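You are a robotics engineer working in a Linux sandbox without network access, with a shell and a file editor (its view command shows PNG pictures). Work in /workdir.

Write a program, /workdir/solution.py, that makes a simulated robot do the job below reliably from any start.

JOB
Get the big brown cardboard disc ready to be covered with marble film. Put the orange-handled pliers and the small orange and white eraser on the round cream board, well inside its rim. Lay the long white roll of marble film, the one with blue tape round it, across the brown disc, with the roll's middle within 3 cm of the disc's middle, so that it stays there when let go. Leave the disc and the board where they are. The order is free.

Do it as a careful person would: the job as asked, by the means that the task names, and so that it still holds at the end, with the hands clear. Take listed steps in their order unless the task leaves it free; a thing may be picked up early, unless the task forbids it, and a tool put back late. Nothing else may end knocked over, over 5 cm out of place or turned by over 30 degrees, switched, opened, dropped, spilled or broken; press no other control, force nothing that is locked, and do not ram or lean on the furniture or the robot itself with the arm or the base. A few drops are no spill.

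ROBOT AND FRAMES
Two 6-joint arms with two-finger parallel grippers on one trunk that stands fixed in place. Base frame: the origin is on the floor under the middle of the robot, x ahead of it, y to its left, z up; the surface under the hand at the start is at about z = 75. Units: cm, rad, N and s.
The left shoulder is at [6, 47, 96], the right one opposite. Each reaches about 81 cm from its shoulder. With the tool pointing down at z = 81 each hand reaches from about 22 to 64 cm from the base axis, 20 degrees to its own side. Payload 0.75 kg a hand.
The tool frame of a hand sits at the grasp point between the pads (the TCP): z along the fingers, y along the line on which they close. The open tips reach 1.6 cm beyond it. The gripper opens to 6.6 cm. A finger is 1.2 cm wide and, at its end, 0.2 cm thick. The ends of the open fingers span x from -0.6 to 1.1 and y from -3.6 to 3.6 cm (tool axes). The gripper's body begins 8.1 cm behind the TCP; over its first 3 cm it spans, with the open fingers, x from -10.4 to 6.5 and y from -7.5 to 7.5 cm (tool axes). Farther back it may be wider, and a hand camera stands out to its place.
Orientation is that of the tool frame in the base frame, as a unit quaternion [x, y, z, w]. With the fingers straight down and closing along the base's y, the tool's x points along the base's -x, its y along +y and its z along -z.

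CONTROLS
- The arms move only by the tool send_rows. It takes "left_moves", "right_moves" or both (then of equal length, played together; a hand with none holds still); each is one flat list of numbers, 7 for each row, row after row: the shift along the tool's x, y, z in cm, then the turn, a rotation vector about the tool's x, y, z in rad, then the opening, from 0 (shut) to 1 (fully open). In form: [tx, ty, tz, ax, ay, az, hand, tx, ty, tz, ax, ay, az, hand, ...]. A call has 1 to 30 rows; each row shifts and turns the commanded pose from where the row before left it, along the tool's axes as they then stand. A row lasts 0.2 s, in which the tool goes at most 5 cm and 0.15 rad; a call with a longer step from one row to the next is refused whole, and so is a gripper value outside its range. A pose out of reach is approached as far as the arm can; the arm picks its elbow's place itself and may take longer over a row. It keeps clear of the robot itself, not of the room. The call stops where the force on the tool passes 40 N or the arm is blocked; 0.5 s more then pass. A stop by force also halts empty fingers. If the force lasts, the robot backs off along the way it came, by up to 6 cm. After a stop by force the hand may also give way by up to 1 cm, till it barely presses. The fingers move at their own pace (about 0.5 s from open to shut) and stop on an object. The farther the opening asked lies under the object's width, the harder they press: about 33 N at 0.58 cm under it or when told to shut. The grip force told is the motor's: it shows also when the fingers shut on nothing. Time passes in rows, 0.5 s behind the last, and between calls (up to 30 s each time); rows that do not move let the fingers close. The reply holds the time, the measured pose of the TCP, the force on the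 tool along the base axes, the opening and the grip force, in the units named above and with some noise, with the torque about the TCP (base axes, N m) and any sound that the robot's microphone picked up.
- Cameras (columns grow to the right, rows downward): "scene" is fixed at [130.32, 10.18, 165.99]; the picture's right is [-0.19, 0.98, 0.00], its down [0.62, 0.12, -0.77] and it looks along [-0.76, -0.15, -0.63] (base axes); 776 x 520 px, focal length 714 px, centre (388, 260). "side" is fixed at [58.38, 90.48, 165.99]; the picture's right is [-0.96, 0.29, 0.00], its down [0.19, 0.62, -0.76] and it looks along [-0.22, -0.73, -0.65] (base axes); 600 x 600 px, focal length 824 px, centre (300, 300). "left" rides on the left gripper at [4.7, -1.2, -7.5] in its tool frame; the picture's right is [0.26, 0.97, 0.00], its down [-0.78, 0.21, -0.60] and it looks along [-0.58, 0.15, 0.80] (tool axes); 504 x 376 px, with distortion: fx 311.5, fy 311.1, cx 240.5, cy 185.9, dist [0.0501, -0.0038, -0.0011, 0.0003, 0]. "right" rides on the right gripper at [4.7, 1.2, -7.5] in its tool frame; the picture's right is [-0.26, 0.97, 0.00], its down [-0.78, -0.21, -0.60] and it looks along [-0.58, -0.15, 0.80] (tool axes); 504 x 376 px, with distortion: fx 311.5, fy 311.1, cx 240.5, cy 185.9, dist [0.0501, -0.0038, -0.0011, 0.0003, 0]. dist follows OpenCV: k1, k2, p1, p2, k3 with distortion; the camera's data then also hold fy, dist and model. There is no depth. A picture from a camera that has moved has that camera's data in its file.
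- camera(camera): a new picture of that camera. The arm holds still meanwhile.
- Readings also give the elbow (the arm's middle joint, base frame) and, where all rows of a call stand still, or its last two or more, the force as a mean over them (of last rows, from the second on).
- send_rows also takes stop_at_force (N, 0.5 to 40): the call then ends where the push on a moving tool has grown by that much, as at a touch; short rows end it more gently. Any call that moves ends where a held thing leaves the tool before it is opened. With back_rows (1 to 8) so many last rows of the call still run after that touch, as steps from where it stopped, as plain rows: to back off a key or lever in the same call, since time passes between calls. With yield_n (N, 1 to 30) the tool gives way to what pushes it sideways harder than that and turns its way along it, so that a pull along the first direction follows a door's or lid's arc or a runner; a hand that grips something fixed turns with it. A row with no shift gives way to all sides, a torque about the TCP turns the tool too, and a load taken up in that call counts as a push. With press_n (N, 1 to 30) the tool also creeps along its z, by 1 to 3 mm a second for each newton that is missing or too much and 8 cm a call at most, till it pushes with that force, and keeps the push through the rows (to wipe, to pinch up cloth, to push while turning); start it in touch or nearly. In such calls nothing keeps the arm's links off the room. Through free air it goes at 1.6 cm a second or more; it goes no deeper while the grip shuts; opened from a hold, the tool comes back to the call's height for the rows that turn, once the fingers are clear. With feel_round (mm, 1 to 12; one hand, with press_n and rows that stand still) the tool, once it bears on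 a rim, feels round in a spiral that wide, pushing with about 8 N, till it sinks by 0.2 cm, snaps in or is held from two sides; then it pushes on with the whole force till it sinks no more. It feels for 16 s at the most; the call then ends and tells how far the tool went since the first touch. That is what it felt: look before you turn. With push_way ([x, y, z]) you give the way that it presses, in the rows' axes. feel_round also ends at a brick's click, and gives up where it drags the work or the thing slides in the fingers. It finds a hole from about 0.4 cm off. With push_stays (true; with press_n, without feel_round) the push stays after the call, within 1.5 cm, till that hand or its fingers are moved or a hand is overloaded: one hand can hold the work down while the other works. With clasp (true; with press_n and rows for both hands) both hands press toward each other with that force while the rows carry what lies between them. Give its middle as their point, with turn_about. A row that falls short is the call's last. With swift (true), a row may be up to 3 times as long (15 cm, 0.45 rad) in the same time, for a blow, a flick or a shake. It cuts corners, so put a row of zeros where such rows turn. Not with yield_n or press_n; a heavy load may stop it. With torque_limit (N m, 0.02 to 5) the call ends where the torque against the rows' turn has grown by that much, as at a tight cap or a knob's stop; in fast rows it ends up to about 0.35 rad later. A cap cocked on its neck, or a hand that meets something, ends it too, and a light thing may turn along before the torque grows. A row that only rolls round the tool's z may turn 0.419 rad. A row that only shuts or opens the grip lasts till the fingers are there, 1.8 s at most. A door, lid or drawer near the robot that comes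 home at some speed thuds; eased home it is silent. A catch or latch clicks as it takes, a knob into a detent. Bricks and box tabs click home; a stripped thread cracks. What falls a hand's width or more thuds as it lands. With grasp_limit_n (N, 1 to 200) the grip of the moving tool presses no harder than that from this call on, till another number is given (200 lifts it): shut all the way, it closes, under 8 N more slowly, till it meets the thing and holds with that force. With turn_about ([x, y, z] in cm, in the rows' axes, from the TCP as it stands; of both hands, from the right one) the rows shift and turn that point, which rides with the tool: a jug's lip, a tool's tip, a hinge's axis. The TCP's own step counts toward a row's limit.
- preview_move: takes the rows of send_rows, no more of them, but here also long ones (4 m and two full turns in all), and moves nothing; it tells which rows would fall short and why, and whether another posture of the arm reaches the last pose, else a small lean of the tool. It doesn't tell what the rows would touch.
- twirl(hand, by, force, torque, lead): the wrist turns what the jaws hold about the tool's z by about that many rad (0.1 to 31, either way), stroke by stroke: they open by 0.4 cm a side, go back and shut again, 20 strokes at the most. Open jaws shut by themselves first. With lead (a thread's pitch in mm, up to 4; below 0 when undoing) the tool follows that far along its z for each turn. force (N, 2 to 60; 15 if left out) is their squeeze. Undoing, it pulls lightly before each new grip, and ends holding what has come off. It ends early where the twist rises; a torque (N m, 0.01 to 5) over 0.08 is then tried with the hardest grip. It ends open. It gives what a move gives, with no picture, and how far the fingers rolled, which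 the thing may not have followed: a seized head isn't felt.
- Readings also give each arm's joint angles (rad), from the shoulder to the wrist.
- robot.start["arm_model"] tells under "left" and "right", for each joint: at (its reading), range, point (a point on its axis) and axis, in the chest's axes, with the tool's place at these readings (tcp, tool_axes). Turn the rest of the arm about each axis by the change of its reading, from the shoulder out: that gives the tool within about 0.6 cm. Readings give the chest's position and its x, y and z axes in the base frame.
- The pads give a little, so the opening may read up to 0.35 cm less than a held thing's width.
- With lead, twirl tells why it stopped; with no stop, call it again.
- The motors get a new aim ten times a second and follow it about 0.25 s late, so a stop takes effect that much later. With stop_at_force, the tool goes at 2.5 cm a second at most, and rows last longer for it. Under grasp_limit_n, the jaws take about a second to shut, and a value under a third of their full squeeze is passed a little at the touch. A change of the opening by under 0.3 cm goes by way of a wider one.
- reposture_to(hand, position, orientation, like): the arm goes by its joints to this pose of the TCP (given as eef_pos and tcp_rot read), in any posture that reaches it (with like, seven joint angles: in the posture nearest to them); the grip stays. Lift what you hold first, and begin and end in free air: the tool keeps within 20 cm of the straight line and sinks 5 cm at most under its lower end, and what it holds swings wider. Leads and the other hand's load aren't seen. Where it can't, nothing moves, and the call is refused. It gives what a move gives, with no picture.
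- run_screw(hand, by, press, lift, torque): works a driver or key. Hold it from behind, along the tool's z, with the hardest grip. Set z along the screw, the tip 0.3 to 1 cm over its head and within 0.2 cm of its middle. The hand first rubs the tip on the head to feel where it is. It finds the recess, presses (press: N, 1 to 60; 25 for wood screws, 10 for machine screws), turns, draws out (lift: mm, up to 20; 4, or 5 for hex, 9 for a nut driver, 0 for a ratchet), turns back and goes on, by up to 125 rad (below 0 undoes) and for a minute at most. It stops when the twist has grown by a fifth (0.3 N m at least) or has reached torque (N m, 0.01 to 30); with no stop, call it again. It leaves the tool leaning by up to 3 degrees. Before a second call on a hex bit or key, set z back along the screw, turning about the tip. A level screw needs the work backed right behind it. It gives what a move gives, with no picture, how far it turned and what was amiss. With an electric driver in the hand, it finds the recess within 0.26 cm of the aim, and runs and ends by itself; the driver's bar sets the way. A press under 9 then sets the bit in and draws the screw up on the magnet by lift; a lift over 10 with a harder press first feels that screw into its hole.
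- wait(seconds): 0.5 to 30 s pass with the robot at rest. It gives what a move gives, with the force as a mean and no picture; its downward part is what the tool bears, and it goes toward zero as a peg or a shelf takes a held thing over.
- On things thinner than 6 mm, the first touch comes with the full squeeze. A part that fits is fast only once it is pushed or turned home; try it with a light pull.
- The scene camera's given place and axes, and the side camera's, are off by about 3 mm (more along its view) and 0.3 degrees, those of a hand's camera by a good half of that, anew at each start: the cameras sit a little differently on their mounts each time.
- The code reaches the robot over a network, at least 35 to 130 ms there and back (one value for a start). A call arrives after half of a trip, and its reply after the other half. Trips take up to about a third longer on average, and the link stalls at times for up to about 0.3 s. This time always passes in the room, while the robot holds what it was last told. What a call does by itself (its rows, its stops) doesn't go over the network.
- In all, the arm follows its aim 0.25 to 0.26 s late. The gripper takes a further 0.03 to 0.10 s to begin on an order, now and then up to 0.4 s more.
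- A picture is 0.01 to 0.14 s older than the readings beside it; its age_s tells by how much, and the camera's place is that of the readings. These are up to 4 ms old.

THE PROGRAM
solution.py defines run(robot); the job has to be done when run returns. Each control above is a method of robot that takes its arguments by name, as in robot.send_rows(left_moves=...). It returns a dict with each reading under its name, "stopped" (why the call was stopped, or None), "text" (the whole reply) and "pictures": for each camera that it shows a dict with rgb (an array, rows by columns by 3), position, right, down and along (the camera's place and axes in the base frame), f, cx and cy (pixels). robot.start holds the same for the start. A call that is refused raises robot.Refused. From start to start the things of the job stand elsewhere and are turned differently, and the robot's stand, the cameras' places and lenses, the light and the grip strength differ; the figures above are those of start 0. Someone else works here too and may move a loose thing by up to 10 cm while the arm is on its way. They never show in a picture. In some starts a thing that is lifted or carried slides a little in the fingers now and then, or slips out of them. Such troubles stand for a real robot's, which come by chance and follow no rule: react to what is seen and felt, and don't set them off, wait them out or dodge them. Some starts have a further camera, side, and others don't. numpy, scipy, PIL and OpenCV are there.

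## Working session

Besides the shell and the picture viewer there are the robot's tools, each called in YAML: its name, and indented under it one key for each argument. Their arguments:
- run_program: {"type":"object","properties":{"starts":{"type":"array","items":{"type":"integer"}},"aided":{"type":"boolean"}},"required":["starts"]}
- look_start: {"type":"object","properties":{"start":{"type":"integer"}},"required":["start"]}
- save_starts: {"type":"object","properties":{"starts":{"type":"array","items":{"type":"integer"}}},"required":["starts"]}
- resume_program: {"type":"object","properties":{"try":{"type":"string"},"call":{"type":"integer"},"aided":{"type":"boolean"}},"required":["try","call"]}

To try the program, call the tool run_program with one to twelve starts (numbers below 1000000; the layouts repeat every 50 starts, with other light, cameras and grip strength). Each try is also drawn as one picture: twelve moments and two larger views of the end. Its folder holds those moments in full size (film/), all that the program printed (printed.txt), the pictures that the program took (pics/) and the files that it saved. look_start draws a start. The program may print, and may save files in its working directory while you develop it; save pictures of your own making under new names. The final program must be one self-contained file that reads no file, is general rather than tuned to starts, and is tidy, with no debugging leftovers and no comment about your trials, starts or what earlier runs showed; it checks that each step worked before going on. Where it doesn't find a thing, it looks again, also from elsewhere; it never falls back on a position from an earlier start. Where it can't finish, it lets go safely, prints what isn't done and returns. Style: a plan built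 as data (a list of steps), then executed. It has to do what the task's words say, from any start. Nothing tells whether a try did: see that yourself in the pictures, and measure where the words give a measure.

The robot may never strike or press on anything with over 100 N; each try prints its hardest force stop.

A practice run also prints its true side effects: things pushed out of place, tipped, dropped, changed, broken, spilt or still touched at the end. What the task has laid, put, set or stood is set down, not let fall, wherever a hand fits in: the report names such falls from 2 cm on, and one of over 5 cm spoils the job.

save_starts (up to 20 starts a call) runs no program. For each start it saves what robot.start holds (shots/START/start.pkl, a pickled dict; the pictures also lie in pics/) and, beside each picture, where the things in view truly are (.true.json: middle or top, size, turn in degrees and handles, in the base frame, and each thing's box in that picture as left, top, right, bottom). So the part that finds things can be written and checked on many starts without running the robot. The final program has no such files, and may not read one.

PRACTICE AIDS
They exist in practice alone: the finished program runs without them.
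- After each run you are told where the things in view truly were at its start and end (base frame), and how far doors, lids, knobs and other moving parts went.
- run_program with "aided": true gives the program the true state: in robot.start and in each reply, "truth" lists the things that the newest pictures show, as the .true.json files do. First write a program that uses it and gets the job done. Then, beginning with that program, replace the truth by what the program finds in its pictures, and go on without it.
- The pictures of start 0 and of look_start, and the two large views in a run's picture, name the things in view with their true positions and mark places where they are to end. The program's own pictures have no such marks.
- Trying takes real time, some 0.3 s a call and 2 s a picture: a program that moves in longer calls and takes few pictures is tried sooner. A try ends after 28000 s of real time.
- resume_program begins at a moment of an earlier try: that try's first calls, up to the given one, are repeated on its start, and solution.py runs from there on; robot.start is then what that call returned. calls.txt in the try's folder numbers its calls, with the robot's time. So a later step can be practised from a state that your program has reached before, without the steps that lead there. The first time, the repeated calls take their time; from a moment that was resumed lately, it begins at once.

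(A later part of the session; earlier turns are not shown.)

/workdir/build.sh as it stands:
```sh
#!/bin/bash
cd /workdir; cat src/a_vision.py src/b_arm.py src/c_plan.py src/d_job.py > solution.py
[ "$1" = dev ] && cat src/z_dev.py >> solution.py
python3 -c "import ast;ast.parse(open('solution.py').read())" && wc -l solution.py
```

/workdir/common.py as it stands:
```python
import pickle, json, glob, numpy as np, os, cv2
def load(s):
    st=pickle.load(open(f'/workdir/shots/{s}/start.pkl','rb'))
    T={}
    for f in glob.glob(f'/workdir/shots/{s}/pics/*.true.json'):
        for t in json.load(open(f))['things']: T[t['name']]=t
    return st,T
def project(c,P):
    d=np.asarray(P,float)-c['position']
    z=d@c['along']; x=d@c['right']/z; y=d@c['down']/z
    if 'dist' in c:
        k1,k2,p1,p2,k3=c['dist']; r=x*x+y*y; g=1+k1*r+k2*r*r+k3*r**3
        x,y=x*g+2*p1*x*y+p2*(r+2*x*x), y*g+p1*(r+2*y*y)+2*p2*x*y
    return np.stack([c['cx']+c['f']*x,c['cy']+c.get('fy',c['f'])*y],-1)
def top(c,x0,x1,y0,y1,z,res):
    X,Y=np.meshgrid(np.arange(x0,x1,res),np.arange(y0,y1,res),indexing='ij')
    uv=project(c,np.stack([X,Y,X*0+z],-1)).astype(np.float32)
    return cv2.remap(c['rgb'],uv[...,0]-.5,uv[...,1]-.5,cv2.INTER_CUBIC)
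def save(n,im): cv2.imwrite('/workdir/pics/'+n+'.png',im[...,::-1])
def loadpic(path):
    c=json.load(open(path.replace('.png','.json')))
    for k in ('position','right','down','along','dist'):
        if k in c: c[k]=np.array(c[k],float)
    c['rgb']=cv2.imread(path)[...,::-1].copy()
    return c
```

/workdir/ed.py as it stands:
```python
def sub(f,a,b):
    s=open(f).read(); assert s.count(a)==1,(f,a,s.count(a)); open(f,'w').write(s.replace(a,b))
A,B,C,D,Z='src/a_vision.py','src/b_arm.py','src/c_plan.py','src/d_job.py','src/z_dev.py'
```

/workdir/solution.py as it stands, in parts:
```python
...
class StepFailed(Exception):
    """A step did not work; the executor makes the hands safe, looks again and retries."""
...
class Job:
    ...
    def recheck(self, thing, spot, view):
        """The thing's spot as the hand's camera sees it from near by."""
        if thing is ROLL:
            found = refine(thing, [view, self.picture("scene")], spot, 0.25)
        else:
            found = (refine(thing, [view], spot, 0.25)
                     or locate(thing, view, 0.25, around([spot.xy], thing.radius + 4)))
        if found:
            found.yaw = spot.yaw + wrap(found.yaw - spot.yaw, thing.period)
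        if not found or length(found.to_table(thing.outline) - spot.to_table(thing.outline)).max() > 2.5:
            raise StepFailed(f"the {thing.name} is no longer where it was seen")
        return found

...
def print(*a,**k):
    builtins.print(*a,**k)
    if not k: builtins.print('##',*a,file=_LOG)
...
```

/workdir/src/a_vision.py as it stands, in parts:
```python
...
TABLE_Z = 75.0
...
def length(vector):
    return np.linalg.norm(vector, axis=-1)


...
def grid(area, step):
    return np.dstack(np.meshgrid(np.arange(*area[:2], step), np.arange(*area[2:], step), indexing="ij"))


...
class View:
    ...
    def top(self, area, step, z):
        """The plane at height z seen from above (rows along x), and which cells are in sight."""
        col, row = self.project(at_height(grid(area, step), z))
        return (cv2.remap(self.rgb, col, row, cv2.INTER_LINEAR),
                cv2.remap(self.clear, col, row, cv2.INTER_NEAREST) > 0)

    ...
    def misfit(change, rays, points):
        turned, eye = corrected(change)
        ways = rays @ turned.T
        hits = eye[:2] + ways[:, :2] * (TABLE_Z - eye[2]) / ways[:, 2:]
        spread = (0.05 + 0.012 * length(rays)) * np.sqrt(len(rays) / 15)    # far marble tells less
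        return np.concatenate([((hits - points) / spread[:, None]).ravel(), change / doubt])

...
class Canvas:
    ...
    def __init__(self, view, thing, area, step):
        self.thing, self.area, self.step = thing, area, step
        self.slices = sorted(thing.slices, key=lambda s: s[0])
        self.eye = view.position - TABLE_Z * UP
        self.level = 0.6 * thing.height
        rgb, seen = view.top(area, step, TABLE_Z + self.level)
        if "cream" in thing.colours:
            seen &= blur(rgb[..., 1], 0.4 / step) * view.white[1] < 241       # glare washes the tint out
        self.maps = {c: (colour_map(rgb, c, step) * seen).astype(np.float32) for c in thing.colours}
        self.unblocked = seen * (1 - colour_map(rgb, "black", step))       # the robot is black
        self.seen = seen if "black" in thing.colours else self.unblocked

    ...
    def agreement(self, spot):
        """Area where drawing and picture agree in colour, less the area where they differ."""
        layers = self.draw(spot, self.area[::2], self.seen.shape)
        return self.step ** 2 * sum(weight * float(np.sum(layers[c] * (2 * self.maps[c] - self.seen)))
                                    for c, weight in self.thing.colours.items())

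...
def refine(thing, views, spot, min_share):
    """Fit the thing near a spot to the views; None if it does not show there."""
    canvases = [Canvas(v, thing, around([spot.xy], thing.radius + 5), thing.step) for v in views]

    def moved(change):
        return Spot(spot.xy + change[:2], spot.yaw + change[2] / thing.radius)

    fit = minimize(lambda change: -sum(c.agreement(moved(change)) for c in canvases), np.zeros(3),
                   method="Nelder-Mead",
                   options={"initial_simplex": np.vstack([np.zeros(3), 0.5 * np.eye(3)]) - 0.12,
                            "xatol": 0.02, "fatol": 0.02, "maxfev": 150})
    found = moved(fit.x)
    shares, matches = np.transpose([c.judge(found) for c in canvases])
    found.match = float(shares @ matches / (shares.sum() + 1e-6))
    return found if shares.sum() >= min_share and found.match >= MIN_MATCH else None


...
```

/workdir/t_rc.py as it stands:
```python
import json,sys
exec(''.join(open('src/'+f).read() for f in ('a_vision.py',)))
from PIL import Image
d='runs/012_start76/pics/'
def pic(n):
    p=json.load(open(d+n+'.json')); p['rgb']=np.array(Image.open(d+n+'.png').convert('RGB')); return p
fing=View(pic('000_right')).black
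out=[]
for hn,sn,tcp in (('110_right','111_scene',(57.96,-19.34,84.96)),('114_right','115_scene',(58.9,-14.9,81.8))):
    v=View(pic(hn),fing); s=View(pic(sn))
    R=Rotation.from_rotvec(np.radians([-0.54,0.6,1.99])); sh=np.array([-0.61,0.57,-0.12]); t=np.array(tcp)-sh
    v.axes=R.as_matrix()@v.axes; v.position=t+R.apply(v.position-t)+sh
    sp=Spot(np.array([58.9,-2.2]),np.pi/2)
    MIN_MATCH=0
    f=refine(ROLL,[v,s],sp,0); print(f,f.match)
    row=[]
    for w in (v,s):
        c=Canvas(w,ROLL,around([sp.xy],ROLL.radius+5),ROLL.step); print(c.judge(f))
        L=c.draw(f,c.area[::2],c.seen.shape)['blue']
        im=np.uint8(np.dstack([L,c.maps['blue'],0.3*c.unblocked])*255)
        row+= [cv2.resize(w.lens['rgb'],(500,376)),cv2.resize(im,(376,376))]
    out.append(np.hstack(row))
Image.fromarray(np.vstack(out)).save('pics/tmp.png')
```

View /workdir/pics/tmp.png

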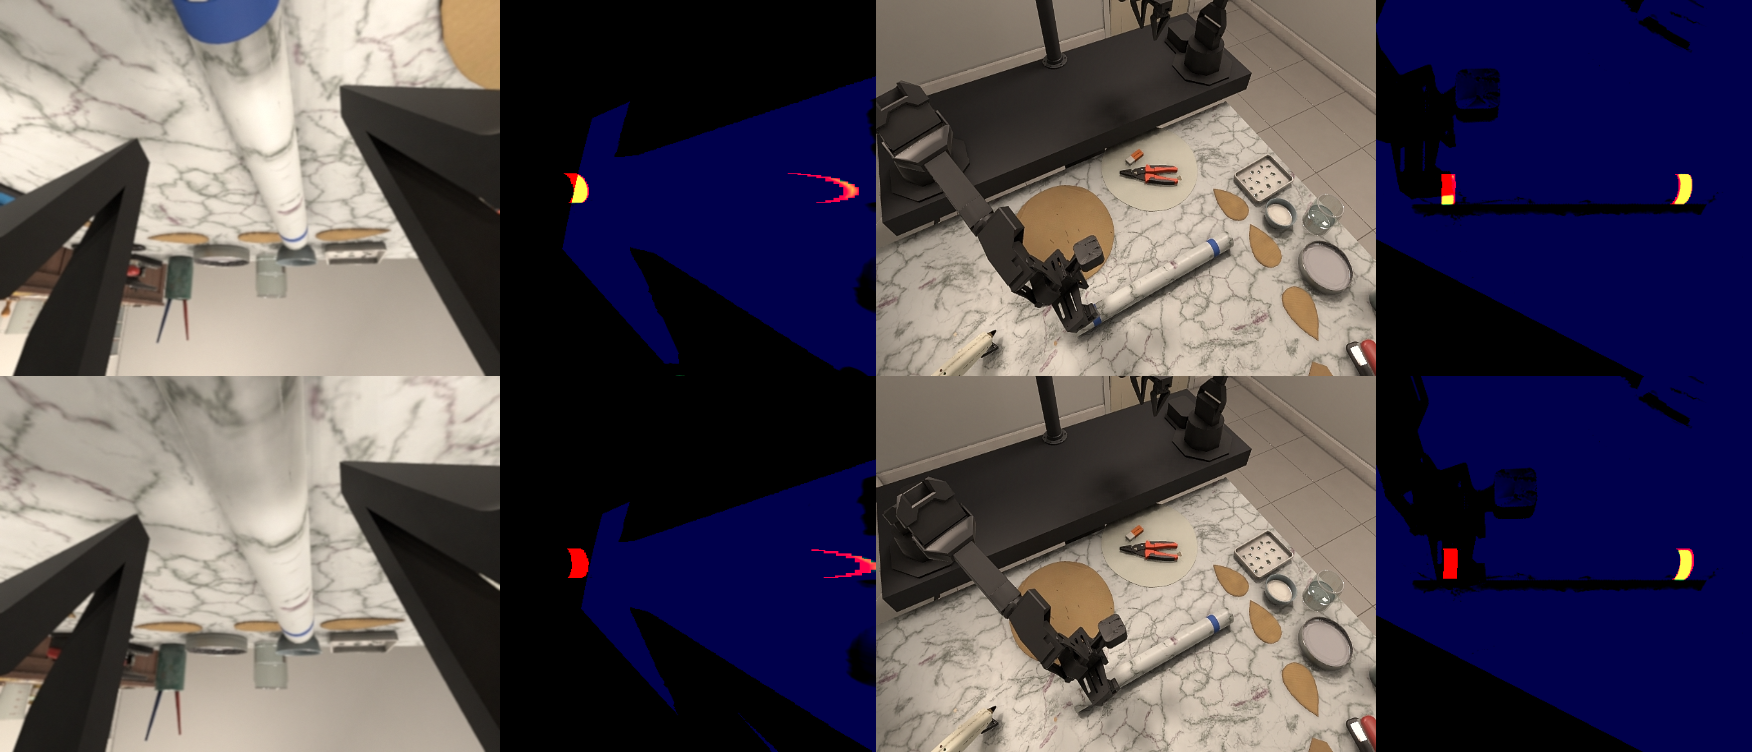

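```bash
cd /workdir && python - <<'E'
from ed import *
sub(A,'''        rgb, seen = view.top(area, step, TABLE_Z + self.level)
''','''        rgb, seen = view.top(area, step, TABLE_Z + self.level)
        seen &= length(grid(area, step) - self.eye[:2]) < 3.6 * (self.eye[2] - self.level)   # not too grazing
''')
sub(A,'''    fit = minimize(lambda change: -sum(c.agreement(moved(change)) for c in canvases), np.zeros(3),
                   method="Nelder-Mead",
''','''    def misfit(change):
        return 0.15 * change @ change - sum(canvas.agreement(moved(change)) for canvas in canvases)

    fit = minimize(misfit, np.zeros(3), method="Nelder-Mead",
''')
E
python t_rc.py; cat t_vis.py; ls shots | tr '\n' ' '
```

```text
(58.9, -2.2) at 90 deg 0.7894086241722107
(np.float32(0.38244048), np.float32(0.8604959))
(np.float32(0.6901637), np.float32(0.7500181))
(58.8, -2.1) at 90 deg 0.8379527926445007
(np.float32(0.0), np.float32(0.0))
(np.float32(0.4934084), np.float32(0.8379545))
import sys
exec(open('src/a_vision.py').read())
from common import load
from multiprocessing import Pool
N={PLIERS:'pliers',ERASER:'eraser',ROLL:'taped marble film roll',DISC:'cardboard disc',BOARD:'cream board disc'}
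def one(s):
    st,T=load(s); v=View(st['pictures']['scene']); P={}
    for group in (LOOSE,MATS):
        for t in group: P[t]=locate(t,v,0.35)
        for t in group:
            if P[t]: v.leave_out(t,P[t])
    off=P[DISC].xy-T[N[DISC]]['centre'][:2]
    return [[*(P[t].xy-T[N[t]]['centre'][:2]-off),np.degrees(wrap(P[t].yaw-np.radians(T[N[t]]['yaw']),np.pi)),P[t].match] if P[t] else [np.nan]*4 for t in N]
with Pool(4) as p: R=np.array(p.map(one,range(40)))
np.set_printoptions(precision=2,suppress=True)
for k,t in enumerate(N): print(t.name,'mean',R[:,k].mean(0),'min',R[:,k].min(0),'max',R[:,k].max(0))
0 1 10 11 12 13 14 15 16 17 18 19 2 20 21 22 23 24 25 26 27 28 29 3 30 31 32 33 34 35 36 37 38 39 4 5 6 7 8 9 
```

```bash
cd /workdir && python t_vis.py; for d in runs/012_* runs/011_*; do echo $d $(grep "^survey" $d/log.txt | tail -2 | grep -o "film ro[^m]*\|brown d[^a]*" | tr '\n' ' '); done
```

```text
pliers mean [ 0.79 -0.41  0.57  0.95] min [-0.09 -0.84 -0.24  0.92] max [1.05 0.06 1.53 0.97]
eraser mean [-0.11  0.89 -0.12  0.9 ] min [-0.52  0.62 -3.16  0.76] max [0.32 1.18 2.45 0.95]
film roll mean [-0.03 -0.11 -0.01  0.83] min [-0.37 -0.6  -0.51  0.63] max [0.47 0.94 0.75 0.88]
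brown disc mean [0.   0.   5.76 0.91] min [  0.     0.   -89.87   0.8 ] max [ 0.    0.   90.    0.96]
cream board mean [-0.14 -0.21  6.34  0.91] min [ -0.64  -0.83 -89.7    0.78] max [ 0.29  0.95 89.9   0.97]
runs/012_start64 film ro (36.2, -13.9) at 76 deg brown d (36.4, -14.4) film ro (36.3, -13.9) at 76 deg brown d (36.5, -14.4)
runs/012_start65 film ro (32.6, -11.2) at 70 deg brown d (32.0, -10.2) film ro (32.6, -11.2) at 70 deg brown d (31.9, -10.3)
runs/012_start66 film ro (35.8, -20.1) at 61 deg brown d (35.9, -20.2) film ro (35.8, -20.1) at 61 deg brown d (35.8, -20.2)
runs/012_start67 film ro (29.4, -19.2) at 81 deg brown d (30.2, -18.6) film ro (29.4, -19.2) at 81 deg brown d (30.2, -18.6)
runs/012_start70 film ro (36.2, -16.3) at 71 deg brown d (35.9, -15.5) film ro (36.2, -16.2) at 71 deg brown d (35.9, -15.5)
runs/012_start71 film ro (36.6, -15.2) at 70 deg brown d (36.4, -15.2) film ro (36.6, -15.2) at 70 deg brown d (36.4, -15.2)
runs/012_start73 film ro (37.4, -14.0) at 65 deg brown d (36.6, -14.2) film ro (37.3, -14.1) at 65 deg brown d (36.6, -14.3)
runs/012_start75 film ro (36.0, -20.6) at 59 deg brown d (35.4, -20.2) film ro (36.1, -20.6) at 59 deg brown d (35.5, -20.1)
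runs/012_start76 film ro (34.9, -19.1) at 92 deg brown d (35.4, -19.1) film ro (34.9, -19.0) at 92 deg brown d (35.4, -19.1)
runs/012_start78 film ro (30.8, -19.3) at 79 deg brown d (30.7, -19.4) film ro (30.8, -19.4) at 79 deg brown d (30.7, -19.4)
runs/012_start80 film ro (41.9, -19.3) at 78 deg brown d (41.4, -19.4) film ro (41.9, -19.3) at 77 deg brown d (41.4, -19.4)
runs/012_start81 film ro (36.9, -9.9) at 83 deg brown d (36.2, -9.8) film ro (37.0, -10.0) at 83 deg brown d (36.2, -9.9)
runs/011_start10 film ro (31.3, -20.0) at 74 deg brown d (31.7, -19.5) film ro (31.3, -20.1) at 74 deg brown d (31.7, -19.6)
runs/011_start12 film ro (30.7, -14.4) at 72 deg brown d (30.8, -14.2) film ro (30.7, -14.4) at 72 deg brown d (30.8, -14.1)
runs/011_start13 film ro (31.0, -19.4) at 109 deg brown d (31.1, -19.1) film ro (30.9, -19.4) at 109 deg brown d (31.1, -19.0)
runs/011_start19 film ro (41.3, -14.4) at 89 deg brown d (41.4, -14.2) film ro (41.3, -14.4) at 89 deg brown d (41.3, -14.2)
runs/011_start27 film ro (37.6, -14.4) at 79 deg brown d (36.2, -14.9) film ro (37.5, -14.4) at 79 deg brown d (36.1, -14.9)
runs/011_start29 film ro (31.2, -13.1) at 109 deg brown d (31.1, -14.1) film ro (31.2, -13.5) at 109 deg brown d (31.0, -14.2)
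runs/011_start7 film ro (32.0, -13.5) at 75 deg brown d (31.1, -13.8) film ro (32.0, -13.5) at 75 deg brown d (31.1, -13.8)
runs/011_start72 film ro (30.2, -14.8) at 75 deg brown d (30.1, -14.2) film ro (30.1, -14.8) at 75 deg brown d (30.1, -14.2)
```

```bash
cd /workdir && python - <<'E'
from ed import *
sub(D,'raise StepFailed(f"the {thing.name} is no longer where it was seen")','raise StepFailed(f"the {thing.name} did not show at the expected place")')
E
./build.sh && python -m pyflakes solution.py 2>&1 | head; awk '{ if (length($0)>115) print FILENAME": "FNR": "length($0) }' solution.py; python - <<'E'
import ast,re
src=open('/workdir/solution.py').read(); t=ast.parse(src)
names=set()
for n in ast.walk(t):
    if isinstance(n,(ast.FunctionDef,ast.ClassDef)): names.add(n.name)
    if isinstance(n,ast.Name) and isinstance(n.ctx,ast.Store): names.add(n.id)
    if isinstance(n,ast.Attribute) and isinstance(n.ctx,ast.Store): names.add(n.attr)
    if isinstance(n,ast.alias): names.add(n.asname or n.name)
    if isinstance(n,ast.arg): names.add(n.arg)
for k in sorted(names):
    if len(re.findall(r'\b'+k+r'\b',src))<2: print('unused',k)
E
./build.sh dev
```

```text
1249 solution.py
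python3.13: No module named pyflakes
solution.py: 917: 117
unused __getitem__
unused run
1287 solution.py
```

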